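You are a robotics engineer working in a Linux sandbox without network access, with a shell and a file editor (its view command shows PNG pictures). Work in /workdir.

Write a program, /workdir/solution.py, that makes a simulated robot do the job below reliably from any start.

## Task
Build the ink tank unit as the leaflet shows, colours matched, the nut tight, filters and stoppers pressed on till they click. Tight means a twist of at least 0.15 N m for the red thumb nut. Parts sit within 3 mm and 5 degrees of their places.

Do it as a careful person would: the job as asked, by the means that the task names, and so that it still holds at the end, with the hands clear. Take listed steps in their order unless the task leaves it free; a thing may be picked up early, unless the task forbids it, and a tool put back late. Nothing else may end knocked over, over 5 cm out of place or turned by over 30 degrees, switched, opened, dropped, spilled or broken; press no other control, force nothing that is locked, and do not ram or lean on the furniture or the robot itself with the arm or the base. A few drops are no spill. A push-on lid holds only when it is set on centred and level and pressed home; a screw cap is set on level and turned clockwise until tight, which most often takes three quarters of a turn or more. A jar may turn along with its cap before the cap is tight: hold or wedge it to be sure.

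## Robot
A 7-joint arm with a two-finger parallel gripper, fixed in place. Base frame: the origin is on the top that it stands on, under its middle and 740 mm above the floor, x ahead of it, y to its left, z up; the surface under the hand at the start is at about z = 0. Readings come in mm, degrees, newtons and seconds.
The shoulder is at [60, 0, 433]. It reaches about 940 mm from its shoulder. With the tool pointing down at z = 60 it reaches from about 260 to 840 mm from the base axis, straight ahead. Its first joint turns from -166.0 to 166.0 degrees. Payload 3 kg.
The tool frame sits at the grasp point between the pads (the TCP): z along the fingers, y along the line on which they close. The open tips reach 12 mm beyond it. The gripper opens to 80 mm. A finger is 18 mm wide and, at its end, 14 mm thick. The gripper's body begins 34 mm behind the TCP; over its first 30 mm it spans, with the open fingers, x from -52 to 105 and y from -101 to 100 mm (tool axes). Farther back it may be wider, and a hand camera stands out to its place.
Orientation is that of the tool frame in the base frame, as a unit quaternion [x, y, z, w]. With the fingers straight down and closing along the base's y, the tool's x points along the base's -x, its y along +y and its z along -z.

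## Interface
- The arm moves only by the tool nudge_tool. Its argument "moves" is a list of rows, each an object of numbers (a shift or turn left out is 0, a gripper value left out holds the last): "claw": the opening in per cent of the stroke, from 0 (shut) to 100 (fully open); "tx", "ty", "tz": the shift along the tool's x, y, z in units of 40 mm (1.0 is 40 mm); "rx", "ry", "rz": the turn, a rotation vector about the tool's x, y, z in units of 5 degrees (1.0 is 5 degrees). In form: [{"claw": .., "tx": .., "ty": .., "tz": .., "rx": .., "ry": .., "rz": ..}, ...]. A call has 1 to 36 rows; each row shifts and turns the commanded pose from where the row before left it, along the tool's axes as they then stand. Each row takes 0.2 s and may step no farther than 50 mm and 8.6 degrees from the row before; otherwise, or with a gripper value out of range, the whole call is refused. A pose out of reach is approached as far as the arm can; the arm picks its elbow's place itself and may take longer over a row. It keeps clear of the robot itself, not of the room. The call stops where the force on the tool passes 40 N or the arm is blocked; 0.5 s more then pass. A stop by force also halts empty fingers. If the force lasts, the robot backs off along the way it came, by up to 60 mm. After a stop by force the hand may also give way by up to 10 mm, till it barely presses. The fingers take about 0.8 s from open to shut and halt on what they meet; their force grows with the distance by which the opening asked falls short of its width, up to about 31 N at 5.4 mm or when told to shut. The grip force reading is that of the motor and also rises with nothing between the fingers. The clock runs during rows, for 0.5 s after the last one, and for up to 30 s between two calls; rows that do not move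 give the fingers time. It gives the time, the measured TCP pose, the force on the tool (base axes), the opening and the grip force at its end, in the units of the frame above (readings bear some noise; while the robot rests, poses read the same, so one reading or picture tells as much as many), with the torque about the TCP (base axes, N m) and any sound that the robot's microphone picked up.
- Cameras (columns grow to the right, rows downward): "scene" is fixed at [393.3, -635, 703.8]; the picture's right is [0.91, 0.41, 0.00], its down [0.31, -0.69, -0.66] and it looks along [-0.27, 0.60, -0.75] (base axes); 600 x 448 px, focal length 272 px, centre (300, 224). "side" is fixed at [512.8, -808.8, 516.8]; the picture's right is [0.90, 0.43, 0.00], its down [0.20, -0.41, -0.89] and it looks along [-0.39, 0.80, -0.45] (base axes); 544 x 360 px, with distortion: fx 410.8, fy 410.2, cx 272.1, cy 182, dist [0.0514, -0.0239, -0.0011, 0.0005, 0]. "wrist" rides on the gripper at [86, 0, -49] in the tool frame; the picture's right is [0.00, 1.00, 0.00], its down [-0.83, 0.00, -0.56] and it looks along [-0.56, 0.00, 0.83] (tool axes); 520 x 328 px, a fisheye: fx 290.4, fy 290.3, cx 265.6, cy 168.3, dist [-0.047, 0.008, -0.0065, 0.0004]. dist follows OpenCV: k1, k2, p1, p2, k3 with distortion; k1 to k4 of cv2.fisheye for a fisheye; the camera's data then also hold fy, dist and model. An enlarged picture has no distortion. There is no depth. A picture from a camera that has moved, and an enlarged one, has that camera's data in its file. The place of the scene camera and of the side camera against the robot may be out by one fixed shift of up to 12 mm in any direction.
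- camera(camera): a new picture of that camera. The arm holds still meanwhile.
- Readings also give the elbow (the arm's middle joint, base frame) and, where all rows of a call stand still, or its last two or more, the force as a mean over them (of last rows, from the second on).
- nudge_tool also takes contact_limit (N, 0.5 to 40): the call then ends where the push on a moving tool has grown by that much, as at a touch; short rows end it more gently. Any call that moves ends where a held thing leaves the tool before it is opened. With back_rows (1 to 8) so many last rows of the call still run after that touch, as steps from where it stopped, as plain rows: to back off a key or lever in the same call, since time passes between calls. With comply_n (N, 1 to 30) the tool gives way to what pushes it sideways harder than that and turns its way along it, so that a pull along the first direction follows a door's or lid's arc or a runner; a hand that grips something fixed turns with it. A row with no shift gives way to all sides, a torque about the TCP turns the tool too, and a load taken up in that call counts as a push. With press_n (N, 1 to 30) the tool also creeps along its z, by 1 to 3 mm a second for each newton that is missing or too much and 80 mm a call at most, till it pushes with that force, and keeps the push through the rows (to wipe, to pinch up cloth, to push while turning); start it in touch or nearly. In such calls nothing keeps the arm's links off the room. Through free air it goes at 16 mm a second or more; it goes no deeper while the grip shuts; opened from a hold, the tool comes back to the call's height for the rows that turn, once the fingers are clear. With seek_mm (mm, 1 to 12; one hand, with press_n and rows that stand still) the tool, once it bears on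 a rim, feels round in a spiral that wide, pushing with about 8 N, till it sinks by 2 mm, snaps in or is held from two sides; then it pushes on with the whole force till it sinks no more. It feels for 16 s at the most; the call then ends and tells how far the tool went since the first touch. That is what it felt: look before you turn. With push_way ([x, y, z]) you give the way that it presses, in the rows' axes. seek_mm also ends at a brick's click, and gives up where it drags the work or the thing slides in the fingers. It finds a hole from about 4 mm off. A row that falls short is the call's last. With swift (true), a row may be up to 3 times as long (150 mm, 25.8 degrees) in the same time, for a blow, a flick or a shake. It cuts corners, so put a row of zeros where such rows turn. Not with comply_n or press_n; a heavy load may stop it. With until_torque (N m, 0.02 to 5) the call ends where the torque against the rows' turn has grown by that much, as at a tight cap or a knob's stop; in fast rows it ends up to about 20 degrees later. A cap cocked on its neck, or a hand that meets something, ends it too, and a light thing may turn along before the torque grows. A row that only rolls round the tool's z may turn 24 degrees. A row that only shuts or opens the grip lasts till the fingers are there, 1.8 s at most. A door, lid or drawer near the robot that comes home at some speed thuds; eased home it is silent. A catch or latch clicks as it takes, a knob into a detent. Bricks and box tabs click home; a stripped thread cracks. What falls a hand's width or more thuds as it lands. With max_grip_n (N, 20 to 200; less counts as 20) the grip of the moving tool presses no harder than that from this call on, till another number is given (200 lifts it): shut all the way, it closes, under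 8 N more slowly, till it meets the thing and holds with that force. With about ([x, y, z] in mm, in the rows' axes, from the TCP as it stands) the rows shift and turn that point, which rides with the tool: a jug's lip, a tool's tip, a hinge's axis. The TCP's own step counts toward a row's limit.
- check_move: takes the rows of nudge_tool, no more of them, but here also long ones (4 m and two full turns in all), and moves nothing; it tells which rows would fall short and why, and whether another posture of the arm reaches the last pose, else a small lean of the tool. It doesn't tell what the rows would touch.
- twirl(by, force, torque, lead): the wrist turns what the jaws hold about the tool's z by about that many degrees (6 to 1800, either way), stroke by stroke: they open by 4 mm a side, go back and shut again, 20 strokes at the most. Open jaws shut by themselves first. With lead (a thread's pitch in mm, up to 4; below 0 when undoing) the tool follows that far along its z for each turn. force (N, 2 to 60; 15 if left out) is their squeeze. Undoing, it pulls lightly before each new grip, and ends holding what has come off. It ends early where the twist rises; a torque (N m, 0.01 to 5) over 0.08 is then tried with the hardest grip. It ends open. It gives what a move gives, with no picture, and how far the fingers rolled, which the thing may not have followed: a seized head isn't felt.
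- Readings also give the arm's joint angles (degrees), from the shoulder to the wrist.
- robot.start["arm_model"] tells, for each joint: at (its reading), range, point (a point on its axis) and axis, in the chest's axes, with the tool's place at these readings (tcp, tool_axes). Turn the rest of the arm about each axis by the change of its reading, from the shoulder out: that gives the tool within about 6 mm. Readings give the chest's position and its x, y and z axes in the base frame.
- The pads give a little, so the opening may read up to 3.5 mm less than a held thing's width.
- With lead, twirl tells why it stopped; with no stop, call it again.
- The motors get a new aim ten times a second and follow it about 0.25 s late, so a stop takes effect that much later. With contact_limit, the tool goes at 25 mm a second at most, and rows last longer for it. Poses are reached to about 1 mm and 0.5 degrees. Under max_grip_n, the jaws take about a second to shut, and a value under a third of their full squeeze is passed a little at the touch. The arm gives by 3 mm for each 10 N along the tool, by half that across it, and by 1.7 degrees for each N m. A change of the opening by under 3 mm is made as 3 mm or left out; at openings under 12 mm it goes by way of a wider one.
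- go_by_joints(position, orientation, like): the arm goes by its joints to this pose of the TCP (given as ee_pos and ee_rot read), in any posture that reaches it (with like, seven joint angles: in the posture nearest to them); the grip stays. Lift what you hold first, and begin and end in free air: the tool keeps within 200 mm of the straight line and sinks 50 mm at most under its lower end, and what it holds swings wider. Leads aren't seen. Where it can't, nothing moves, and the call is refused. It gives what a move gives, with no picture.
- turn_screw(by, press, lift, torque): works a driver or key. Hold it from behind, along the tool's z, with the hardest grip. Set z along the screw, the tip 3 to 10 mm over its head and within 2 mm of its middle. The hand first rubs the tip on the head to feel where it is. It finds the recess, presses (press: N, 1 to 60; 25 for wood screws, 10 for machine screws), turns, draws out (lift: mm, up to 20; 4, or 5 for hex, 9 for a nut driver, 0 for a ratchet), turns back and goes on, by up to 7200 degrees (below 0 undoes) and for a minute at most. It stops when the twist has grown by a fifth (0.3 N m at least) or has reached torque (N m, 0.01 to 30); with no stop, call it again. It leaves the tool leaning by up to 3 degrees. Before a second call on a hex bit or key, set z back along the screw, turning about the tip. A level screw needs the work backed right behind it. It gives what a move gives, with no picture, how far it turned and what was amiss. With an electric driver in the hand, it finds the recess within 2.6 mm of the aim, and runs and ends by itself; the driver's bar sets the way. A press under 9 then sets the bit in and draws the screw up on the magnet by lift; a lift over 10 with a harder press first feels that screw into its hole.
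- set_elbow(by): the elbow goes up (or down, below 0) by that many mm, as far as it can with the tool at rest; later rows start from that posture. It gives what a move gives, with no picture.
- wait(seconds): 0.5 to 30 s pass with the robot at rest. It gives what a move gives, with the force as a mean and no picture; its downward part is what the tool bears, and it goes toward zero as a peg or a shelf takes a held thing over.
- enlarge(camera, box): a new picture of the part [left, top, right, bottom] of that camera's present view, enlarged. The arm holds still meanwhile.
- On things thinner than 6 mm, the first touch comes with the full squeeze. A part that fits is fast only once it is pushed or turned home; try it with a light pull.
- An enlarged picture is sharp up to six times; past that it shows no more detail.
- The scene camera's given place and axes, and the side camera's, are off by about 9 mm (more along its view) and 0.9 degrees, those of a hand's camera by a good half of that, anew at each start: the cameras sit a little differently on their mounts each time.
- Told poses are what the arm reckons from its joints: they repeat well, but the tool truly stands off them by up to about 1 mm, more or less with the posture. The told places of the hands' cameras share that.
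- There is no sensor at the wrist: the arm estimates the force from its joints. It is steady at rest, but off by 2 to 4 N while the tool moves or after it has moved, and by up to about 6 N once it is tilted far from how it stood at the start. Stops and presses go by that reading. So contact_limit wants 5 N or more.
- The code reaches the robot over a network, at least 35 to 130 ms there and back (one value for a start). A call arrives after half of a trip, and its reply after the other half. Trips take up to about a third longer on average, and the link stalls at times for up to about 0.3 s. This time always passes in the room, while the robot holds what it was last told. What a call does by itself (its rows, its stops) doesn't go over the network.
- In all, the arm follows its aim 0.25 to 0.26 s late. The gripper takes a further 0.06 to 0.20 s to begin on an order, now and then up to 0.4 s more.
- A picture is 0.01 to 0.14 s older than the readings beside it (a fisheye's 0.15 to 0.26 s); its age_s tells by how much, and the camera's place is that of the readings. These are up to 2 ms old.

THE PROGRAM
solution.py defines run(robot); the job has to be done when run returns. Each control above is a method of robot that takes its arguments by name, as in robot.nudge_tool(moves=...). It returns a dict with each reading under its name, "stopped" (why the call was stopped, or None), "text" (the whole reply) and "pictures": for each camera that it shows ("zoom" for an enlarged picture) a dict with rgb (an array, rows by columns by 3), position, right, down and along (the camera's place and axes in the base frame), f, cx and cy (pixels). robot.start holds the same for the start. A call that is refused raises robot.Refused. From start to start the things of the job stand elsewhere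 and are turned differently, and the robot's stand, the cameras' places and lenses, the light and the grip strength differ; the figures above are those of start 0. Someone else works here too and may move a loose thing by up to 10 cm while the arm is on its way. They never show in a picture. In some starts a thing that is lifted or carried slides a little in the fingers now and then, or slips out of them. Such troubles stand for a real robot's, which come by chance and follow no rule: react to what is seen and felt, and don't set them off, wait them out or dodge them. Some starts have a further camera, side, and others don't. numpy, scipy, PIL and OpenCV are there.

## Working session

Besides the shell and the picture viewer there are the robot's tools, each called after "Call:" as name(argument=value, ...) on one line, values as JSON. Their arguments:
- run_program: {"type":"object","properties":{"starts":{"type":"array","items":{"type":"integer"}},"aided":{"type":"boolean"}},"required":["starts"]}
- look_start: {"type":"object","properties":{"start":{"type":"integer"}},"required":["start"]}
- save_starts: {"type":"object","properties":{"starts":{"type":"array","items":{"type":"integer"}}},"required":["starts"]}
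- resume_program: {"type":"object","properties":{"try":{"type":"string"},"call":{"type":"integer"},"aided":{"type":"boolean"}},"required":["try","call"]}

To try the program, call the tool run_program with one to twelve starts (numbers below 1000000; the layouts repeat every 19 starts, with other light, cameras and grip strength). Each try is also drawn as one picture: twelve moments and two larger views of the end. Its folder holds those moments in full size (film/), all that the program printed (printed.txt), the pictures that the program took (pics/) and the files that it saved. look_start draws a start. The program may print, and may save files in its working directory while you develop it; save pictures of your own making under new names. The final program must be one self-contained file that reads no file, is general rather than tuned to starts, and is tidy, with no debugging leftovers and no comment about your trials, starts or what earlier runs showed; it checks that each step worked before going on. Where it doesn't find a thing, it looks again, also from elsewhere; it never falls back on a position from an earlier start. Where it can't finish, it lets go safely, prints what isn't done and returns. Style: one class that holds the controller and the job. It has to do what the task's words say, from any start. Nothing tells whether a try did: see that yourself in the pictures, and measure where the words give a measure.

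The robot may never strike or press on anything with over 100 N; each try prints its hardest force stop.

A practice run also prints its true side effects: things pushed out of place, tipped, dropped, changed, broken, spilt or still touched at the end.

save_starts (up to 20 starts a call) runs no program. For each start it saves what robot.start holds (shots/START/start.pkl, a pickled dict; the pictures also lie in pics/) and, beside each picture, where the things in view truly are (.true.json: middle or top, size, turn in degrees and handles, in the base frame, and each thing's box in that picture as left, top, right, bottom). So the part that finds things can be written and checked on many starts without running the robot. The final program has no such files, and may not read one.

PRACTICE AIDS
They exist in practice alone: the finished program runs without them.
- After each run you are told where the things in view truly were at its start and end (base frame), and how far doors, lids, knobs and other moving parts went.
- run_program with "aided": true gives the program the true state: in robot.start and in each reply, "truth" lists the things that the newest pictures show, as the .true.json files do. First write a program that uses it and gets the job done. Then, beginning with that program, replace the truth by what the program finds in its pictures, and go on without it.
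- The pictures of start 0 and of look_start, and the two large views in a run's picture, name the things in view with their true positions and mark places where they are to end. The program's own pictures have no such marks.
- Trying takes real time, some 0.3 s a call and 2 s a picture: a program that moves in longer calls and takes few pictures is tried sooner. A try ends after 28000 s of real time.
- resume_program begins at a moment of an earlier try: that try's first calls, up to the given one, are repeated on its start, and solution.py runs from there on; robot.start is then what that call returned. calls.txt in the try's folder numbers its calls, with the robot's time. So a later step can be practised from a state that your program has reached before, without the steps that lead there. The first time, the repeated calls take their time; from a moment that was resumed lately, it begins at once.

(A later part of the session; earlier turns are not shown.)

```bash
cd /workdir && ls && wc -l src/* && cat mk.sh && cat src/a_head.py src/b_shapes.py
```

```text
__pycache__
dev
mk.sh
pics
runs
shots
solution.py
src
start0
truth.py
   201 src/a_head.py
   224 src/b_shapes.py
   297 src/c_motion.py
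    48 src/d_look.py
   228 src/e_sight.py
   169 src/f_find.py
   239 src/g_plan.py
   348 src/h_job.py
  1754 total
#!/bin/bash
cd /workdir; cat src/[a-y]_*.py "$@" > solution.py; python3 -m py_compile solution.py
"""Builds the ink tank unit: tanks, clamp bar, thumb nut, air filters, stoppers.

Lengths are in mm, angles in degrees, poses are 4 x 4 matrices in the base frame.
"""
from contextlib import suppress
from functools import lru_cache
from itertools import compress, product
from types import SimpleNamespace

import cv2
import numpy as np
from scipy.spatial import ConvexHull
from scipy.spatial.transform import Rotation

COLOURS = ("cyan", "magenta", "yellow", "black")
HUES = {"magenta": -4.0, "red": 38.0, "wood": 66.0, "yellow": 85.0, "cyan": 217.0}

# The unit, in the holder's frame: x along the row of bays, y to the back, z up from the table.
BAY_X = dict(zip(COLOURS, (-77.8, -32.0, 32.0, 77.8)))
BAY_HALF, BAY_WALL, BAY_FLOOR, BAY_RIM = (20.5, 25.6), (2.5, 2.9), 10.0, 33.5
POST_TOP, STUD_TOP, THREAD_PITCH = 80.5, 105.0, 1.0
TANK_HALF, TANK_HEIGHT, TANK_ROUND, PORT_HEIGHT = (20.0, 25.0), 75.0, 2.0, 8.0
PORT_Y = {"stopper": -16.0, "filter": 16.0}
BAR_HALF, BAR_HOLE = (100.0, 6.5, 5.0), 3.7
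LEAFLET_WIDTH, LEAFLET_RUN, LEAFLET_TOP, LEAFLET_DEPTH = 420.0, 135.0, 265.0, 193.0
TABLE, CUPBOARD = 0.3, 760.0

# The trays: the tanks' tray has two rests for the bar, the fittings' rack has rings and pegs (radius, top, y).
TRAY_HALF, TRAY_RIM, TRAY_FLOOR, WOOD_TOP = (144.0, 153.5), 4.0, 6.3, 14.3
BAR_RESTS, REST_HALF = ((-20.0, 40.0), (-20.0, -80.0)), (18.0, 5.0)
RACK_ROWS, RACK_X = ((10.0, WOOD_TOP, -100.0), (2.8, 15.3, -35.0)), (-90.0, -30.0, 30.0, 90.0)

# Turned parts, from their lower end up: radius, foot, top, chamfer at the foot and at the top.
TURNED = {
    "stopper": ((4.7, 0.0, 6.5, 1.2, 0.0), (8.0, 6.5, 19.5, 0.3, 1.5)),
    "filter": ((6.2, 0.0, 9.0, 0.5, 0.0), (8.5, 9.0, 19.0, 1.0, 1.0), (2.8, 19.0, 25.0, 0.0, 0.3)),
    "nut": ((12.3, 0.0, 15.0, 0.6, 0.6),),
}
MIDDLE = {"stopper": 11.0, "filter": 13.0, "nut": 7.5, "tank": 37.5, "holder": 15.0,
          "bar": 0.0, "leaflet": 0.0, "fingers": 0.0, "tray": 10.0, "rack": 10.0}

# For the search in pictures: its steps for each kind of thing, and the points that it goes by if not the middle.
GRAIN = {"stopper": 2.0, "filter": 2.0, "nut": 2.5, "bar": 3.0, "holder": 3.0, "tank": 4.0,
         "leaflet": 10.0, "fingers": 1.5, "tray": 3.0, "rack": 3.0}
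YAW_STEP = {"bar": 3, "leaflet": 3, "holder": 4, "tank": 15}
ANCHOR = {"holder": (BAY_X["magenta"], -36.0, 9.8), "leaflet": (0.0, 0.0, 0.0)}

# For a close look at each kind of thing: the camera's distance and the picture's span.
CLOSE_UP = {"stopper": (210, 90), "filter": (210, 90), "nut": (210, 90), "tank": (250, 170), "bar": (270, 270),
            "holder": (300, 290)}
# The share of an outline that must show for a thing to count as seen.
SEEN = 0.5

# For each kind of part: the heights along it at which the pads may take it, how far above its seat
# it first meets the unit, and the height above its seat from which it is sighted in.
GRIP_AT = {"stopper": (13, 15, 17, 19), "filter": (14, 16, 18, 20), "nut": (11.3,), "tank": (66, 71), "bar": (1,)}
ENTRY = {"stopper": 6.5, "filter": 8.0, "nut": 10.0, "tank": 23.5, "bar": 20.0}
HOVER = {"stopper": 35.0, "filter": 35.0, "nut": 40.0, "tank": 100.0, "bar": 55.0}

# Where the whole unit is taken to slide it: the bays' cross walls, else the stud or the nut (width, heights).
WALL_X, STUD_HANDLE, NUT_HANDLE = (54.9, 99.5), (6.0, (97, 105, 109)), (26.0, (106, 109))

# Pushes in newtons, and the nut's twist in newton metres.
TOUCH, DRAG, TIGHT = 7.0, 25.0, 0.25
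PRESS = {"stopper": 28.0, "filter": 28.0, "nut": 6.0, "tank": 12.0, "bar": 10.0}

# How many goes a part gets (one that ends in a slip counts a fifth), and how many may fail in a row.
MOST_TRIES, MOST_TROUBLES = 8, 25

# The hand, in the tool's frame.
PAD_Z, PAD_HALF, FINGER_TIP, CAMERA_SLANT = 3.3, (8.7, 8.0), 11.8, 34.0
PITCHES = (-26, -14, 0, 14, 28, 38, 44, 48, 52)
SLACK, RELEASE, APPROACH, SIGHT_GAP = 8.0, 4.0, 40.0, 40.0


def pose(shift=(0, 0, 0), turn=(0, 0, 0)):
    """A pose from a shift and a rotation vector."""
    matrix = np.eye(4)
    matrix[:3, :3] = Rotation.from_rotvec(turn, degrees=True).as_matrix()
    matrix[:3, 3] = shift
    return matrix


def turn_of(matrix):
    """The rotation vector of a pose or of a stack of poses."""
    return Rotation.from_matrix(matrix[..., :3, :3]).as_rotvec(degrees=True)


def carry(matrix, points):
    """Points given in a pose's frame, in the frame that the pose is given in."""
    return np.asarray(points, float) @ matrix[:3, :3].T + matrix[:3, 3]


def unit(vector):
    vector = np.asarray(vector, float)
    return vector / (np.linalg.norm(vector, axis=-1, keepdims=True) + 1e-12)


def heading(vector):
    return np.degrees(np.arctan2(vector[1], vector[0]))


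def raised(matrix, by):
    return pose((0, 0, by)) @ matrix


def backed(tool, by):
    return tool @ pose((0, 0, -by))


def lean_of(grip):
    """How far from straight down the tool points when the part that it holds stands upright."""
    return np.degrees(np.arccos(np.clip(-grip[2, 2], -1, 1)))


def swung(matrix, start, end, about):
    """The pose turned about a point by the least turn that takes one direction to another."""
    axis = np.cross(start, end)
    angle = np.degrees(np.arctan2(np.linalg.norm(axis), np.dot(start, end)))
    return pose(about, angle * unit(axis)) @ pose(-np.asarray(about)) @ matrix


def spun(matrix, step):
    """The pose turned about its own z by all multiples of the step."""
    return np.array([matrix @ pose(turn=(0, 0, angle)) for angle in range(0, 360, step)])


def hand_pose(place, yaw, pitch=0.0, roll=0.0):
    """The tool pointing down with its camera trailing the heading yaw; pitch raises the camera."""
    return (pose(place, (0, 0, yaw)) @ pose(turn=(0, 180 + pitch, 0)) @ pose(turn=(roll, 0, 0)))


def turns(axis, angles):
    """Rotation matrices about one axis, for an array of angles."""
    skew, angles = np.cross(np.eye(3), axis), np.radians(angles)[..., None, None]
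    return np.eye(3) + np.sin(angles) * skew + (1 - np.cos(angles)) * (skew @ skew)


def turned(matrices, vectors):
    return (matrices @ np.asarray(vectors)[..., None])[..., 0]


def angle_about(axis, start, end):
    """The turn about the axis that takes start towards end."""
    return np.degrees(np.arctan2(np.cross(start, end) @ axis, np.sum(start * end, -1) - (start @ axis) * (end @ axis)))


def two_angles(outer, inner, start, end, branch):
    """The turns about two square axes that take start to end (nan: none); branch is 1 or -1."""
    a, b = (end @ outer)[..., None], (start @ inner)[..., None]
    left = np.sum(start * start, -1, keepdims=True) - a * a - b * b
    between = a * outer + b * inner + branch * np.sqrt(np.where(left < -0.01, np.nan, np.abs(left))) * np.cross(outer, inner)
    return angle_about(outer, between, end), angle_about(inner, start, between)


def box(low, high, frame=None, pad=0.0):
    """A box as its middle's pose and its half sizes."""
    low, high = np.array(low, float), np.array(high, float)
    middle = pose((low + high) / 2)
    return (middle if frame is None else frame @ middle), np.abs(high - low) / 2 + pad


def drum(radius, foot, top, frame, pad=0.0, sides=8):
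    """Boxes that together make a prism round a cylinder."""
    x, y = (radius + pad) * np.array((1, np.tan(np.pi / sides)))
    return [box((-x, -y, foot - pad), (x, y, top + pad), frame @ pose(turn=(0, 0, 360 * side / sides)))
            for side in range(sides // 2)]


def corners(boxes):
    signs = np.array([(x, y, z) for x in (-1, 1) for y in (-1, 1) for z in (-1, 1)])
    return np.vstack([carry(frame, signs * half) for frame, half in boxes])


def box_gaps(frames, halves, others, most=40.0):
    """Least gap, up to `most`, between each of N sets of moving boxes and the other boxes."""
    gaps = np.full(len(frames), most)
    if not others or not len(frames):
        return gaps
    if len(frames) > 32:
        return np.concatenate([box_gaps(part, halves, others, most) for part in np.array_split(frames, 2)])
    fixed, sizes = np.array([b[0] for b in others]), np.array([b[1] for b in others])
    spans = np.einsum("naij,aj->nai", np.abs(frames[..., :3, :3]), halves) + most
    extents = np.einsum("bij,bj->bi", np.abs(fixed[:, :3, :3]), sizes)
    middles = frames[..., :3, 3]
    near = np.all((fixed[:, :3, 3] - extents < (middles + spans).max(axis=(0, 1)))
                  & (fixed[:, :3, 3] + extents > (middles - spans).min(axis=(0, 1))), axis=1)
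    fixed, sizes, extents = fixed[near], sizes[near], extents[near]
    offset = middles[:, :, None] - fixed[:, :3, 3]
    n, a, b = np.nonzero(np.all(np.abs(offset) < spans[:, :, None] + extents, axis=3))
    offset = np.einsum("pji,pj->pi", fixed[b, :3, :3], offset[n, a, b])
    own = np.einsum("pji,pjk->pki", fixed[b, :3, :3], frames[n, a, :3, :3])
    square = np.broadcast_to(np.eye(3), own.shape)
    crossed = np.cross(square[:, :, None], own[:, None]).reshape(-1, 9, 3)
    axes = unit(np.concatenate([square, own, crossed], axis=1))
    apart = (np.abs(axes @ offset[..., None]) - np.abs(axes) @ sizes[b][..., None]
             - np.abs(axes @ own.transpose(0, 2, 1)) @ halves[a][..., None])[..., 0]
    apart[np.linalg.norm(axes, axis=2) < 0.5] = -np.inf
    np.minimum.at(gaps, n, apart.max(axis=1, initial=-np.inf))
    return gaps



def hidden(eye, points, boxes):
    """Which points lie in or behind one of the boxes, seen from the eye."""
    frames, halves = np.array([b[0] for b in boxes]), np.array([b[1] for b in boxes])
    start = np.einsum("bji,bj->bi", frames[:, :3, :3], eye - frames[:, :3, 3])[:, None]
    rays = (points - eye) @ frames[:, :3, :3] + 1e-9
    low, high = (-halves[:, None] - start) / rays, (halves[:, None] - start) / rays
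    enter, leave = np.minimum(low, high).max(axis=2), np.maximum(low, high).min(axis=2)
    return np.any((0 < enter) & (enter < np.minimum(leave, 1)), axis=0)


def pierced(eye, points, planes, depth):
    """Which rays from the eye through the points enter a convex solid before `depth` times their length."""
    rates = (points - eye) @ planes[:, :3].T + 1e-9
    cuts = -(planes[:, :3] @ eye + planes[:, 3] + 0.1) / rates
    return np.where(rates < 0, cuts, 0).max(axis=1) < np.where(rates > 0, cuts, depth).min(axis=1).clip(max=depth)


def ring(radius, height, y=0.0):
    angles = np.radians(np.arange(0, 360, 15))
    return np.column_stack([radius * np.cos(angles), y + radius * np.sin(angles), np.full(24, height)])


def on_axis(heights):
    return [(0, 0, height) for height in heights]


def solid(tone, points):
    """A convex piece of a thing that shows in a tone."""
    points = np.array(list(points), float)
    return SimpleNamespace(tone=tone, points=points, planes=np.unique(ConvexHull(points).equations.round(5), axis=0))


def patch(tone, points, facing):
    """A flat piece that shows from one side."""
    return SimpleNamespace(tone=tone, points=np.array(list(points), float), planes=None, facing=unit(facing))


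def lathed(tone, radius, foot, top, lower=0.0, upper=0.0, y=0.0):
    return solid(tone, np.vstack([ring(radius - lower, foot, y), ring(radius, foot + lower, y),
                                  ring(radius, top - upper, y), ring(radius - upper, top, y)]))


def rounded(tone, half, height, radius):
    """A block with rounded edges."""
    signs = np.array(list(product((-1, 1), repeat=3)))
    core = signs * (np.array((*half, height / 2)) - radius) + (0, 0, height / 2)
    return solid(tone, (core[:, None] + signs[:, None] * radius * unit(signs[1:] > 0)).reshape(-1, 3))


def woodwork(kind):
    """A tray's wooden blocks, by two corners each, and its wooden cylinders, as x, y, radius and top."""
    (x, y), rests = TRAY_HALF, BAR_RESTS * (kind == "tray")
    blocks = [((side * x, -y), (side * (x - TRAY_RIM), y)) for side in (-1, 1)]
    blocks += [((-x, side * y), (x, side * (y - TRAY_RIM))) for side in (-1, 1)]
    blocks += [(np.subtract(rest, REST_HALF), np.add(rest, REST_HALF)) for rest in rests]
    return ([((*low, TRAY_FLOOR + 1), (*high, WOOD_TOP)) for low, high in blocks],
            [(x, y, radius, top) for x in RACK_X * (kind == "rack") for radius, top, y in RACK_ROWS])


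@lru_cache(maxsize=None)
def pieces(kind, colour):
    """What a thing looks like."""
    up, front = (0, 0, 1), (0, -1, 0)
    if kind == "nut":
        return [lathed(colour, *TURNED[kind][0]), patch("dark", ring(3, 15), up), patch("dark", ring(3, 0), (0, 0, -1))]
    if kind in TURNED:
        tones = ("white", colour, "white") if kind == "filter" else (colour, colour)
        return [lathed(tone, *part) for tone, part in zip(tones, TURNED[kind])]
    if kind == "bar":
        x, y, z = BAR_HALF
        return [patch("white", product((0.5 - x, x - 0.5), (0.1 - y, y - 0.1), [z]), up), patch("dark", ring(BAR_HOLE, z), up)]
    if kind == "fingers":
        x, back, tip, inner = 8.65, -4.5, 10.7, SIGHT_GAP / 2
        return [part for side in (-1, 1) for part in (
            patch("black", product([x], (side * inner, side * (inner + 9.33)), (back, tip)), (1, 0, 0)),
            patch("white", product([x], (side * (inner + 9.33), side * (inner + 14.2)), (back, tip)), (1, 0, 0)),
            patch("black", product((-x, x), (side * inner, side * (inner + 8.2)), [back]), (0, 0, -1)))]
    if colour == "wood":
        blocks, cylinders = woodwork(kind)
        return ([solid(colour, product(*zip(*block))) for block in blocks]
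                + [solid(colour, np.vstack([ring(radius, z, y) for z in (TRAY_FLOOR, top)]) + (x, 0, 0))
                   for x, y, radius, top in cylinders])
    if kind == "leaflet":
        edges = ((0, 2), (LEAFLET_RUN, LEAFLET_TOP))
        return [patch("white", [(side * LEAFLET_WIDTH / 2, *edge) for side in (-1, 1) for edge in edges],
                      (0, -LEAFLET_TOP, LEAFLET_RUN))]
    if kind == "tank":
        top = TANK_HEIGHT + PORT_HEIGHT
        return [rounded(colour, TANK_HALF, TANK_HEIGHT, TANK_ROUND),
                patch("edge", product(*((0.5 - half, half - 0.5) for half in TANK_HALF), [TANK_HEIGHT - 0.5]), up),
                lathed("edge", 7.5, TANK_HEIGHT, top, 0, 0.5, PORT_Y["stopper"]),
                lathed("edge", 3.0, TANK_HEIGHT, top, 0, 0.7, PORT_Y["filter"]),
                patch("dark", ring(4.9, top, PORT_Y["stopper"]), up),
                patch("white", product((-13, 13), [-TANK_HALF[1] - 0.1], (33, 68)), front)]
    x, y = np.add(BAY_HALF, BAY_WALL)
    found = [rounded("black", (115, 45), 9.2, 1.5),
             lathed("dark", 5, 8, POST_TOP), lathed("dark", 3, POST_TOP, STUD_TOP, 0, 1)]
    for side in (-1, 1):
        ends = side * (BAY_X["yellow"] - x), side * (BAY_X["black"] + x)
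        found += [solid(None, product(ends, (-y, y), (8, BAY_RIM))), patch("white", product(ends, (-y, y), [BAY_RIM]), up)]
    for tone, middle in BAY_X.items():
        found.append(patch("dark", product(middle + BAY_HALF[0] * np.array((-1, 1)), (-BAY_HALF[1], BAY_HALF[1]), [BAY_RIM]), up))
        found.append(patch(tone, product((middle - 17, middle + 17), [-y - 0.2], (16, 29)), front))
        if tone in HUES:
            found.append(patch(tone, product((middle - 17, middle + 17), (-41, -30.7), [9.8]), up))
    return found


def chroma(logs):
    """The colour of pixels, given by the logarithms of red, green and blue, as complex numbers."""
    return logs @ np.array([0.707 + 0.408j, -0.707 + 0.408j, -0.816j], np.complex64)


def toned(logs, tone):
    """How strongly pixels show a tone."""
    if tone in HUES:
        along = chroma(logs) * np.exp(-1j * np.radians(HUES[tone])).astype(np.complex64)
        return 0.5 * np.maximum(along.real - 2 * np.abs(along.imag), 0)
    return logs @ np.full(3, 1 / 3 if tone == "white" else -1 / 3, np.float32)


def eye_of(picture):
    """A picture's camera as a pose: x to the right, y down, z along the view."""
    eye = pose(picture["position"])
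    eye[:3, :3] = Rotation.from_matrix(np.array([picture[key] for key in ("right", "down", "along")]).T).as_matrix()
    return eye


def project(view, points):
    """Pixels and depths of points."""
    local = (points - view.eye[:3, 3]) @ view.eye[:3, :3]
    return view.centre + view.f * local[..., :2] / np.maximum(local[..., 2:], 1), local[..., 2]


def on_plane(view, pixels, height):
    """The points at a height that pixels show."""
    rays = (pixels - view.centre) @ view.eye[:3, :2].T + view.f * view.eye[:3, 2]
    return view.eye[:3, 3] + rays * (height - view.eye[2, 3]) / np.minimum(rays[..., 2:], -1)


def in_picture(view, pixels, margin=4):
    return np.all((pixels >= margin) & (pixels < np.array(view.logs.shape[1::-1]) - margin), axis=-1)


def outline(view, thing, frame, spacing):
    """Points on the contours that a thing shows at a pose: places, pixels, outward normals and tones."""
    eye, parts = carry(np.linalg.inv(frame), view.eye[:3, 3]), pieces(thing.kind, thing.colour)
    places, normals, tones = [np.zeros((0, 3))], [np.zeros((0, 2))], []
    for part in parts:
        if part.tone is None or part.planes is None and unit(eye - part.points.mean(axis=0)) @ part.facing < 0.17:
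            continue
        pixels, depths = project(view, carry(frame, part.points))
        if depths.min() < 2:
            continue
        loop = cv2.convexHull(pixels.astype(np.float32), returnPoints=False)[:, 0]
        sides = part.points[np.roll(loop, -1)] - part.points[loop]
        lengths = np.linalg.norm(pixels[np.roll(loop, -1)] - pixels[loop], axis=1) * depths.mean() / view.f + 1e-9
        count = int(np.clip(lengths.sum() / spacing, 10, 150))
        along = (np.arange(count) + 0.5) / count * lengths.sum()
        side = np.searchsorted(np.cumsum(lengths), along)
        points = part.points[loop[side]] + sides[side] * (1 - (np.cumsum(lengths)[side] - along) / lengths[side])[:, None]
        keep = np.ones(count, bool)
        for other in parts:
            if other is not part and other.planes is not None:
                keep &= ~pierced(eye, points, other.planes, 9.0 if other.tone == part.tone in (*COLOURS, "wood") else 1.0)
        places.append(carry(frame, points[keep]))
        normals.append(unit(pixels[np.roll(loop, -1)] - pixels[loop])[side[keep], ::-1] * (1, -1))
        tones += [part.tone] * keep.sum()
    places = np.vstack(places)
    return SimpleNamespace(places=places, pixels=project(view, places)[0], normals=np.vstack(normals), tones=np.array(tones, str))


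def contrasts(view, contour, shifts, width):
    """How well the tones inside and outside a contour agree with the picture, for each shift of it (-1 to 1)."""
    total, weight = np.zeros(len(shifts), np.float32), 1e-6
    for tone in set(contour.tones):
        key = tone, int(round(2 * np.log2(width)))
        if key not in view.blurred:
            image = toned(view.logs, tone)
            if tone in ("black", "white"):
                image = image - 1.5 * np.maximum(np.abs(chroma(view.logs)) - 0.2, 0)
            image = cv2.GaussianBlur(image, (0, 0), width / 2.5)
            view.blurred[key] = np.pad(image, 1, constant_values=np.nan)
        image, some = view.blurred[key], contour.tones == tone
        sides = []
        for way in (-width, width):
            grid = (shifts[:, None] + contour.pixels[some] + way * contour.normals[some] + 1.5).astype(np.int32)
            sides.append(image[grid[..., 1].clip(0, image.shape[0] - 1), grid[..., 0].clip(0, image.shape[1] - 1)])
        step = np.nan_to_num(sides[0] - sides[1])
        step = np.abs(step) if tone == "edge" else step
        total += np.mean(step / (np.abs(step) + 0.1), axis=1) * np.sqrt(some.sum())
        weight += np.sqrt(some.sum())
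    return total / weight


def edges(view, contour, reach):
    """For each contour point, how far out along its normal the best edge of its tone lies, and its strength (0 to 1)."""
    steps = np.arange(-np.ceil(reach) - 3, np.ceil(reach) + 3.1, 0.5)
    grid = contour.pixels[:, None] + steps[:, None] * contour.normals[:, None]
    sideways = contour.normals[:, None, ::-1] * (1.5, -1.5)
    logs = sum(cv2.remap(view.logs, (grid + way * sideways).astype(np.float32), None, cv2.INTER_LINEAR,
                         borderMode=cv2.BORDER_REPLICATE) for way in (-1, 0, 1)) / 3
    slopes, steps = np.zeros((len(grid), len(steps) - 4)), steps[2:-2]
    for tone in set(contour.tones):
        some = contour.tones == tone
        profile = toned(logs[some], tone)
        slope = profile[:, :-4] - profile[:, 4:]
        slopes[some] = slope if tone in HUES else np.maximum(slope, -slope if tone == "edge" else -0.4 * slope)
    peaks = np.where((slopes > 0.02) & (slopes >= np.roll(slopes, 1, 1)) & (slopes > np.roll(slopes, -1, 1)), slopes, 0)
    neutral = np.isin(contour.tones, ("black", "white"))
    peaks[neutral] *= np.abs(chroma(logs[neutral, :-4])) < 0.45
    each = np.arange(len(grid))
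    best = np.argmax(np.sqrt(peaks) * np.exp(-0.5 * (steps / reach) ** 2) * (np.abs(steps) <= reach), axis=1)
    changes = np.exp(logs[:, :-4]) - np.exp(logs[:, 4:])
    weights = np.maximum(np.sum(changes * changes[each, best][:, None], axis=2), 1e-6) ** 3
    weights *= np.abs(steps - steps[best, None]) <= 2.5
    return weights @ steps / weights.sum(axis=1), np.minimum(peaks[each, best] / 0.06, 1)


def best_of(fits):
    return max(fits, key=lambda fit: fit.evidence)
```

```bash
cd /workdir && cat src/c_motion.py src/d_look.py
```

```text
class InkUnitBuilder:
    """The controller (kinematics, planning, moves, sight) and the job."""

    def __init__(self, robot):
        self.robot = robot
        names = [("holder", "holder", "magenta"), ("leaflet", "leaflet", None),
                 ("fittings tray", "rack", "wood"), ("tank tray", "tray", "wood")]
        names += [(f"{colour} tank", "tank", colour) for colour in COLOURS] + [("thumb nut", "nut", "red")]
        names += [(f"{colour} {kind}", kind, colour) for kind in ("filter", "stopper") for colour in COLOURS]
        self.things = {name: SimpleNamespace(name=name, kind=kind, colour=colour, pose=None, grip=None, width=None,
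                                             doubt=5.0, tries=0, failed=[], begun=False, seated=False)
                       for name, kind, colour in names + [("clamp bar", "bar", None)]}
        self.holder, self.leaflet = self.things["holder"], self.things["leaflet"]
        self.trays = [thing for thing in self.things.values() if thing.colour == "wood"]
        self.held, self.clicked, self.known_ground, self.home = None, False, None, None
        self.note(robot.start)
        self.lens = robot.start["pictures"]["wrist"]
        self.camera = np.linalg.inv(self.tool) @ eye_of(self.lens)
        self.mount = np.zeros(6)
        model = robot.start["arm_model"]
        chest = np.array(robot.start["chest position"], float)
        self.zero, self.limits = np.array(model["at"]), np.array(model["range"])
        self.pivots, self.axes = np.array(model["point"]) + chest, unit(model["axis"])
        self.zero_tool = pose(np.array(model["tcp"]) + chest)
        self.zero_tool[:3, :3] = Rotation.from_matrix(np.array(model["tool_axes"]).T).as_matrix()

    def note(self, reply):
        """Keeps the readings of a reply. A hard knock or a loss ends whatever was being done."""
        self.tool = pose(reply["ee_pos"])
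        self.tool[:3, :3] = Rotation.from_quat(reply["ee_rot"]).as_matrix()
        self.joints = np.array(reply["joint angles"], float)
        self.gap = reply["finger_gap"]
        self.clicked |= "snap" in str(reply.get("heard"))
        if "passed its limit" in str(reply.get("stopped")):
            self.holder.doubt = 5.0
        if any(words in str(reply.get("stopped")) for words in ("passed its limit", "left the tool")):
            raise RuntimeError(reply["stopped"].split(";")[0])
        return reply

    # ------------------------------------------------------------------ kinematics

    def forward(self, joints):
        """Tool poses, joint pivots and joint axes for rows of joint angles."""
        moved = np.tile(np.eye(4), (len(joints), 1, 1))
        pivots, axes = [], []
        for angles, pivot, axis in zip((joints - self.zero).T, self.pivots, self.axes):
            pivots.append(moved[:, :3, :3] @ pivot + moved[:, :3, 3])
            axes.append(moved[:, :3, :3] @ axis)
            step = np.tile(np.eye(4), (len(joints), 1, 1))
            step[:, :3, :3] = turns(axis, angles)
            step[:, :3, 3] = pivot - step[:, :3, :3] @ pivot
            moved = moved @ step
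        return moved @ self.zero_tool, np.stack(pivots, 1), np.stack(axes, 1)

    def follow(self, goals, seeds):
        """Joint angles near the seeds for tool poses, and which of the poses they reach."""
        goals = np.array(goals)
        joints = np.array(np.broadcast_to(seeds, (len(goals), 7)), float)
        for _ in range(25):
            tools, pivots, axes = self.forward(joints)
            miss = np.hstack([(goals[:, :3, 3] - tools[:, :3, 3]) / 250,
                              np.radians(turn_of(goals @ np.linalg.inv(tools)))])
            if np.abs(miss).max() < 1e-4:
                break
            jacobian = np.concatenate([np.cross(axes, tools[:, None, :3, 3] - pivots) / 250, axes], 2)
            normal = jacobian.transpose(0, 2, 1) @ jacobian + 2e-4 * np.eye(6)
            step = np.degrees(jacobian @ np.linalg.solve(normal, miss[..., None]))[..., 0]
            joints += step / np.maximum(1, np.abs(step).max(axis=1, keepdims=True) / 15)
            joints = np.clip(joints, self.limits[:, 0] + 1, self.limits[:, 1] - 1)
        return joints, np.linalg.norm(miss, axis=1) < 0.003

    def solutions(self, goals):
        """For each tool pose a row of postures that reach it, spread over the last joint's range, with costs."""
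        shoulder, elbow, wrist, flange = self.pivots[[1, 3, 5, 6]]
        axes, moved = self.axes, (np.array(goals) @ np.linalg.inv(self.zero_tool))[:, None]
        roll = np.arange(self.limits[6, 0] + 8, self.limits[6, 1] - 7, 6.0) - self.zero[6]
        turn = moved[..., :3, :3] @ turns(axes[6], -roll)
        reach = turned(moved[..., :3, :3], flange) + moved[..., :3, 3] + turned(turn, wrist - flange) - shoulder
        fore, upper = wrist - elbow, shoulder - elbow
        cosine = (fore @ fore + upper @ upper - np.sum(reach * reach, -1)) / (2 * np.linalg.norm(fore) * np.linalg.norm(upper))
        folded = angle_about(axes[3], fore, upper)
        bend = folded - np.sign(folded) * np.degrees(np.arccos(np.where(np.abs(cosine) < 0.99, cosine, np.nan)))
        found = []
        for wrist_branch in (1, -1):
            twist, tilt = two_angles(axes[4], axes[5], -turned(np.swapaxes(turn, -1, -2), reach),
                                     turned(turns(axes[3], -bend), upper) - fore, wrist_branch)
            rest = turn @ turns(axes[5], -tilt) @ turns(axes[4], -twist) @ turns(axes[3], -bend)
            for shoulder_branch in (1, -1):
                pan, lean = two_angles(axes[0], axes[1], axes[2], turned(rest, axes[2]), shoulder_branch)
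                swivel = angle_about(axes[2], axes[1], turned(turns(axes[1], -lean) @ turns(axes[0], -pan) @ rest, axes[1]))
                found.append(np.stack([pan, lean, swivel, bend, twist, tilt, roll + 0 * pan], -1))
        middle = self.limits.mean(axis=1)
        joints = (np.concatenate(found, 1) + self.zero - middle + 180) % 360 - 180 + middle
        room = self.room(joints)
        costs = (np.sum(12 / np.maximum(room, 1), -1) + (joints[..., 2] / 45) ** 2 + (joints[..., 4] / 90) ** 2
                 + np.maximum(-joints[..., 1] - 20, 0) / 5 + np.maximum(joints[..., 4] - 90, 0) / 10)
        allowed = (room.min(axis=-1) > 3.5) & (np.abs(joints[..., 2]) < 85) & (joints[..., 1] > -35)
        return joints, np.where(allowed, costs, np.inf)

    def room(self, joints):
        """How far joints are from their limits."""
        return np.minimum(joints - self.limits[:, 0], self.limits[:, 1] - joints)

    def postures(self, tools, boxes, starts=None):
        """The best posture at each tool pose, or at its start, from which the arm can come to it, and its cost."""
        low, costs = self.solutions(tools)
        high, high_costs = (low, costs) if starts is None else self.solutions(starts)
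        costs = np.maximum(costs, high_costs) + np.nan_to_num(np.abs(high - low).max(axis=-1), nan=np.inf) ** 2 / 900
        row, some = np.nonzero(costs < np.minimum(costs.min(axis=1, keepdims=True) + 2.5, 1e3))
        gaps = np.minimum(self.arm_clearance(low[row, some], boxes), self.arm_clearance(high[row, some], boxes))
        total = np.full(costs.shape, np.inf)
        total[row, some] = np.where(gaps > 0, costs[row, some] + 10 / np.maximum(gaps, 1), np.inf)
        return high[np.arange(len(high)), total.argmin(axis=1)], total.min(axis=1)

    # ------------------------------------------------------------------ clearance

    @staticmethod
    def solids(kind, frame, pad=0.0):
        """The boxes that a thing of this kind fills; with the leaflet go the wall behind it and the cupboard above."""
        if kind in TURNED:
            return [b for radius, foot, top, _, _ in TURNED[kind] for b in drum(radius, foot, top, frame, pad)]
        if kind == "bar":
            return [box(-np.array(BAR_HALF), BAR_HALF, frame, pad)]
        if kind == "tank":
            (x, y), top = TANK_HALF, TANK_HEIGHT + PORT_HEIGHT
            return [box((-x, -y, 0), (x, y, TANK_HEIGHT), frame, pad),
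                    box((-3, PORT_Y["filter"] - 3, TANK_HEIGHT), (3, PORT_Y["filter"] + 3, top), frame, pad),
                    *drum(7.5, TANK_HEIGHT, top, frame @ pose((0, PORT_Y["stopper"], 0)), pad)]
        if kind in ("tray", "rack"):
            blocks, cylinders = woodwork(kind)
            return [box(*block, frame, pad) for block in blocks] + [
                b for x, y, radius, top in cylinders for b in drum(radius, 0, top, frame @ pose((x, y, 0)), pad)]
        if kind == "holder":
            return [box((-115, -45, 0), (115, 45, BAY_FLOOR), frame, pad),
                    box((-101, -28.5, 0), (101, 28.5, BAY_RIM), frame, pad),
                    box((-5, -5, 0), (5, 5, POST_TOP), frame, pad), box((-3, -3, 0), (3, 3, STUD_TOP), frame, pad)]
        slope = np.degrees(np.arctan2(LEAFLET_TOP, LEAFLET_RUN))
        half, length = LEAFLET_WIDTH / 2, np.hypot(LEAFLET_RUN, LEAFLET_TOP)
        return [box((-half, 0, -110), (half, length, 0), frame @ pose(turn=(slope, 0, 0)), pad + 6),
                box((-2000, LEAFLET_DEPTH - 20, -100), (2000, 1000, 2000), frame),
                box((-2000, LEAFLET_DEPTH - 400, CUPBOARD), (2000, 1000, 2000), frame)]

    def obstacles(self, *ignored):
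        """The boxes of the robot's stand and of all things but the ignored and the held one."""
        column = pose(self.pivots[0] * (1, 1, 0))
        boxes = [box((-211, -141, 63), (146, 216, 101)), box((-100, -95, 100), (100, 95, 125)),
                 box((-220, 120, 100), (-120, 220, 1500)), *drum(125, 0, 62, pose()),
                 *drum(80, 100, 180, column, sides=20), *drum(94, 180, 490, column)]
        for thing in self.things.values():
            if thing.pose is not None and thing is not self.held and all(thing is not i for i in ignored):
                boxes += self.solids(thing.kind, thing.pose, thing.doubt)
        return boxes

    def floors(self):
        """The boxes of the table and of the trays' floors."""
        return [box((-3000, -3000, -500), (3000, 3000, 0))] + [
            box((*np.negative(TRAY_HALF), -9), (*TRAY_HALF, TRAY_FLOOR - TABLE), tray.pose)
            for tray in self.trays if tray.pose is not None]

    def floor_at(self, point):
        return TRAY_FLOOR if any(tray.pose is not None and np.all(np.abs(carry(np.linalg.inv(tray.pose), point)[:2]) < TRAY_HALF)
                                 for tray in self.trays) else TABLE

    @staticmethod
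    def hand_boxes(opening, closed=None):
        """The hand's boxes, with a margin on all but the fingers, which may sweep to `closed`."""
        inner, outer = (opening if closed is None else closed) / 2, opening / 2
        boxes = [box((-19, -101, -60), (19, 101, -34), pad=2), box((-26, -101, -80), (26, 101, -48), pad=2),
                 box((-32, -104, -140), (32, 104, -66), pad=3), box((-52, -18, -76), (-20, 18, -42), pad=2),
                 box((-17, -16, -26), (17, 16, 1), pose((86, 0, -49), (0, -34, 0)), 4),
                 box((20, -8, -100), (90, 8, -66), pad=3), box((-48, -48, -262), (48, 48, -100), pad=6)]
        for side in (1, -1):
            boxes += [box((-8.7, side * inner, -6), (8.7, side * (outer + 14.2), FINGER_TIP)),
                      box((-9.5, side * (inner + 6), -14), (9.5, side * (outer + 19), -6)),
                      box((-10.5, side * (inner + 6), -34), (10.5, side * (outer + 26), -14))]
        return boxes

    def clearance(self, tools, boxes, opening, closed=None, load=(), most=25.0):
        """Least gap between the boxes and the hand with its load, for each tool pose."""
        parts = self.hand_boxes(opening, closed) + list(load)
        frames = np.reshape(tools, (-1, 1, 4, 4)) @ np.array([part[0] for part in parts])
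        return box_gaps(frames, np.array([part[1] for part in parts]), boxes, most)

    def arm_clearance(self, joints, boxes):
        """Least gap between the boxes and the forearm, which bulges to one side at the wrist, for each posture."""
        _, pivots, axes = self.forward(joints)
        frames = np.tile(np.eye(4), (len(joints), 1, 1, 1))
        frames[:, 0, :3, :3] = np.stack([np.cross(axes[:, 5], axes[:, 4]), axes[:, 5], axes[:, 4]], 2)
        frames[:, 0, :3, 3] = pivots[:, 5] + 38 * axes[:, 5] - 75 * axes[:, 4]
        return box_gaps(frames, np.array([(52.0, 94.0, 126.0)]), boxes + self.floors(), 25.0)

    def load(self):
        """The held thing's boxes in the tool's frame."""
        return self.solids(self.held.kind, self.held.grip, 1.0) if self.held else []

    # ------------------------------------------------------------------ moves

    def rows(self, goal, step=30.0, turn=6.0, start=None):
        """Rows that lead straight to the goal."""
        change = np.linalg.inv(self.tool if start is None else start) @ goal
        shift, twist = change[:3, 3], turn_of(change)
        count = int(np.ceil(max(np.linalg.norm(shift) / step, np.linalg.norm(twist) / turn, 1e-6)))
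        rows = []
        for done in range(count):
            local = pose(turn=twist * done / count)[:3, :3].T @ shift
            values = np.concatenate([local / 40, twist / 5]) / count
            rows.append(dict(zip(("tx", "ty", "tz", "rx", "ry", "rz"), values.tolist())))
        return rows

    def nudge(self, rows, **options):
        for first in range(0, len(rows), 36):
            reply = self.note(self.robot.nudge_tool(moves=rows[first:first + 36], **options))
            if reply["stopped"]:
                break
        return reply

    def line(self, goal, step=30.0):
        if self.nudge(self.rows(goal, step))["stopped"] or np.linalg.norm(self.tool[:3, 3] - goal[:3, 3]) > 5:
            raise RuntimeError("the arm was held up")

    def rest(self):
        self.note(self.robot.wait(seconds=0.5))

    def set_opening(self, opening):
        self.nudge([{"claw": float(np.clip(opening / 0.8, 0, 100))}])
        if self.held is None and self.gap > opening + 5:
            self.nudge([{"claw": min((self.gap + SLACK) / 0.8, 100)}])
            raise RuntimeError("something is between the fingers")

    def go(self, joints):
        if not self.travel(joints):
            raise RuntimeError("I find no clear way for the arm")

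    def path_gaps(self, stations, boxes):
        """Gaps along straight joint moves through the stations."""
        path = []
        for first, second in zip(stations, stations[1:]):
            ends = self.forward(np.array([first, second]))[0][:, :3, 3]
            count = 3 + int(np.abs(second - first).max() / 6 + np.linalg.norm(ends[1] - ends[0]) / 20)
            path.append(np.linspace(first, second, count))
        path = np.vstack(path)
        return np.minimum(self.clearance(self.forward(path)[0], boxes, self.gap, load=self.load()),
                          self.arm_clearance(path, boxes))

    def route(self, joints):
        """Stations of a clear way by the joints from here to there, or None."""
        boxes = self.obstacles() + self.floors()
        ends = np.array([self.joints, joints])
        tools = self.forward(ends)[0]
        ways = [[]]
        for height in (150, 200, 260, 330, 400):
            lifts = [raised(tool, max(0.0, height - tool[2, 3])) for tool in tools]
            above, reached = self.follow(lifts, ends)
            for side in np.flatnonzero(~reached):
                lifts[side][:2, 3] = self.pivots[0, :2] + 450 * unit(lifts[side][:2, 3] - self.pivots[0, :2])
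                above[side] = self.follow([lifts[side]], ends[side])[0][0]
            between = np.array([0, -10, 0, 145, 0, 45, 0]) + above * (1, 0, 0, 0, 0, 0, 1)
            between[:, 0] += above[:, 2]
            ways += [[above[0]], [above[1]], list(above), [above[0], between.mean(axis=0), above[1]],
                     [above[0], *between, above[1]]]
        best, best_gap = None, 0.0
        for way in ways:
            stations = [ends[0], *way, ends[1]]
            gaps = self.path_gaps(stations, boxes)
            count = np.arange(len(gaps))
            wanted = np.minimum(np.minimum(gaps[0] - 1 + 2 * count, gaps[-1] - 1 + 2 * count[::-1]), 25)
            if np.all(gaps >= wanted):
                return stations
            least = np.min(gaps - np.minimum(wanted, min(gaps[0], gaps[-1], 9) - 1.5))
            if least > best_gap:
                best, best_gap = stations, least
        return best

    def hop(self, joints, halvings=3):
        """One straight move by the joints, made in halves if it is refused. Tells whether it got there."""
        goal = self.forward(joints[None])[0][0]
        try:
            reply = self.note(self.robot.go_by_joints(
                position=goal[:3, 3].tolist(), like=joints.tolist(),
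                orientation=Rotation.from_matrix(goal[:3, :3]).as_quat().tolist()))
        except self.robot.Refused:
            return halvings > 0 and all(self.hop(end, halvings - 1) for end in ((self.joints + joints) / 2, joints))
        if reply["stopped"]:
            raise RuntimeError("the arm was held up")
        return True

    def travel(self, joints):
        """Goes by the joints to a posture, round all known things. Tells whether it got there."""
        stations = self.route(joints)
        if stations is None:
            return False
        for first, second in zip(stations, stations[1:]):
            hops = int(np.ceil(np.max((np.abs(second - first) - 0.5) / (50, 50, 50, 50, 50, 50, 100 if self.held else 400))))
            if not all(self.hop(end) for end in np.linspace(first, second, hops + 1)[1:]):
                return False
        return True

    # ------------------------------------------------------------------ pictures

    def look(self, target, span):
        """An enlarged picture from the hand's camera that covers `span` round the target."""
        self.rest()
        lens, local = self.lens, carry(np.linalg.inv(self.tool @ self.camera), target)
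        angle = np.arctan2(np.linalg.norm(local[:2]), local[2])
        radius = lens["f"] * angle * (1 + np.dot(lens["dist"], angle ** np.arange(2, 9, 2)))
        size = np.array(lens["rgb"].shape[1::-1])
        half = np.clip(lens["f"] * np.arctan2(span / 2, np.linalg.norm(local)), size[0] / 12, size[1] / 2)
        middle = np.clip((lens["cx"], lens["cy"]) + radius * unit(local[:2]), half, size - half)
        window = [int(round(value)) for value in (*(middle - half), *(middle + half))]
        picture = self.robot.enlarge(camera="wrist", box=window)["pictures"]["zoom"]
        hand = [(self.tool @ frame, half + 1) for frame, half in self.hand_boxes(self.gap)[-6:] + self.load()]
        logs = np.log(cv2.GaussianBlur(picture["rgb"].astype(np.float32), (0, 0), 0.8) + 12)
        return self.settle_eye(SimpleNamespace(logs=logs, blurred={}, told=eye_of(picture), tool=self.tool, hand=hand,
                                               f=picture["f"], centre=np.array((picture["cx"], picture["cy"])) - 0.5))

    def face(self, target, distance, slants, unlike=(), ignored=(), towards=None):
        """Takes the camera to a clear view of the target, at one of the slants from the vertical.

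        Each slant comes with how far above the picture's middle the target is to lie; a held part hides the middle.
        It shuns the lines of sight of the views `unlike` and favours the heading `towards`. Tells whether it got there.
        """
        tools, eyes = [], []
        for yaw, (slant, aside) in product(range(0, 360, 20), slants):
            aside = 20 if self.held else aside
            tool = hand_pose((0, 0, 0), yaw, CAMERA_SLANT - slant - aside)
            eye = tool @ self.camera @ pose(turn=(aside, 0, 0))
            tools.append(pose(target - carry(eye, (0, 0, distance))) @ tool)
            eyes.append(target - distance * eye[:3, 2])
        tools, boxes = np.array(tools), self.obstacles()
        sights = unit(target - np.array(eyes))
        joints, costs = self.postures(tools, boxes)
        costs += np.abs(joints - self.joints) @ (2, 1, 1, 1, 1, 1, 0.5) / 100
        costs[self.clearance(tools, boxes + self.floors(), self.gap, load=self.load()) < 15] = np.inf
        around, screens = target + 10 * np.array([(0, 0, 0), (1, 0, 0), (-1, 0, 0), (0, 1, 0), (0, -1, 0)]), self.obstacles(*ignored)
        costs += [20 * hidden(eye, around, screens).mean() for eye in eyes]
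        for view in unlike:
            apart = np.degrees(np.arccos(np.clip(sights @ unit(target - view.told[:3, 3]), -1, 1)))
            costs += np.maximum(45 - apart, 0) / 3
        if towards is not None:
            costs += 6 * (1 - unit(sights[:, :2]) @ unit(towards[:2]))
        if any(costs[index] < np.inf and self.travel(joints[index]) for index in np.argsort(costs)[:6]):
            return True
        flatter = [(slant + 10, aside) for slant, aside in slants if slant < 50]
        return bool(flatter) and self.face(target, distance + 15, flatter, unlike, ignored, towards)
```

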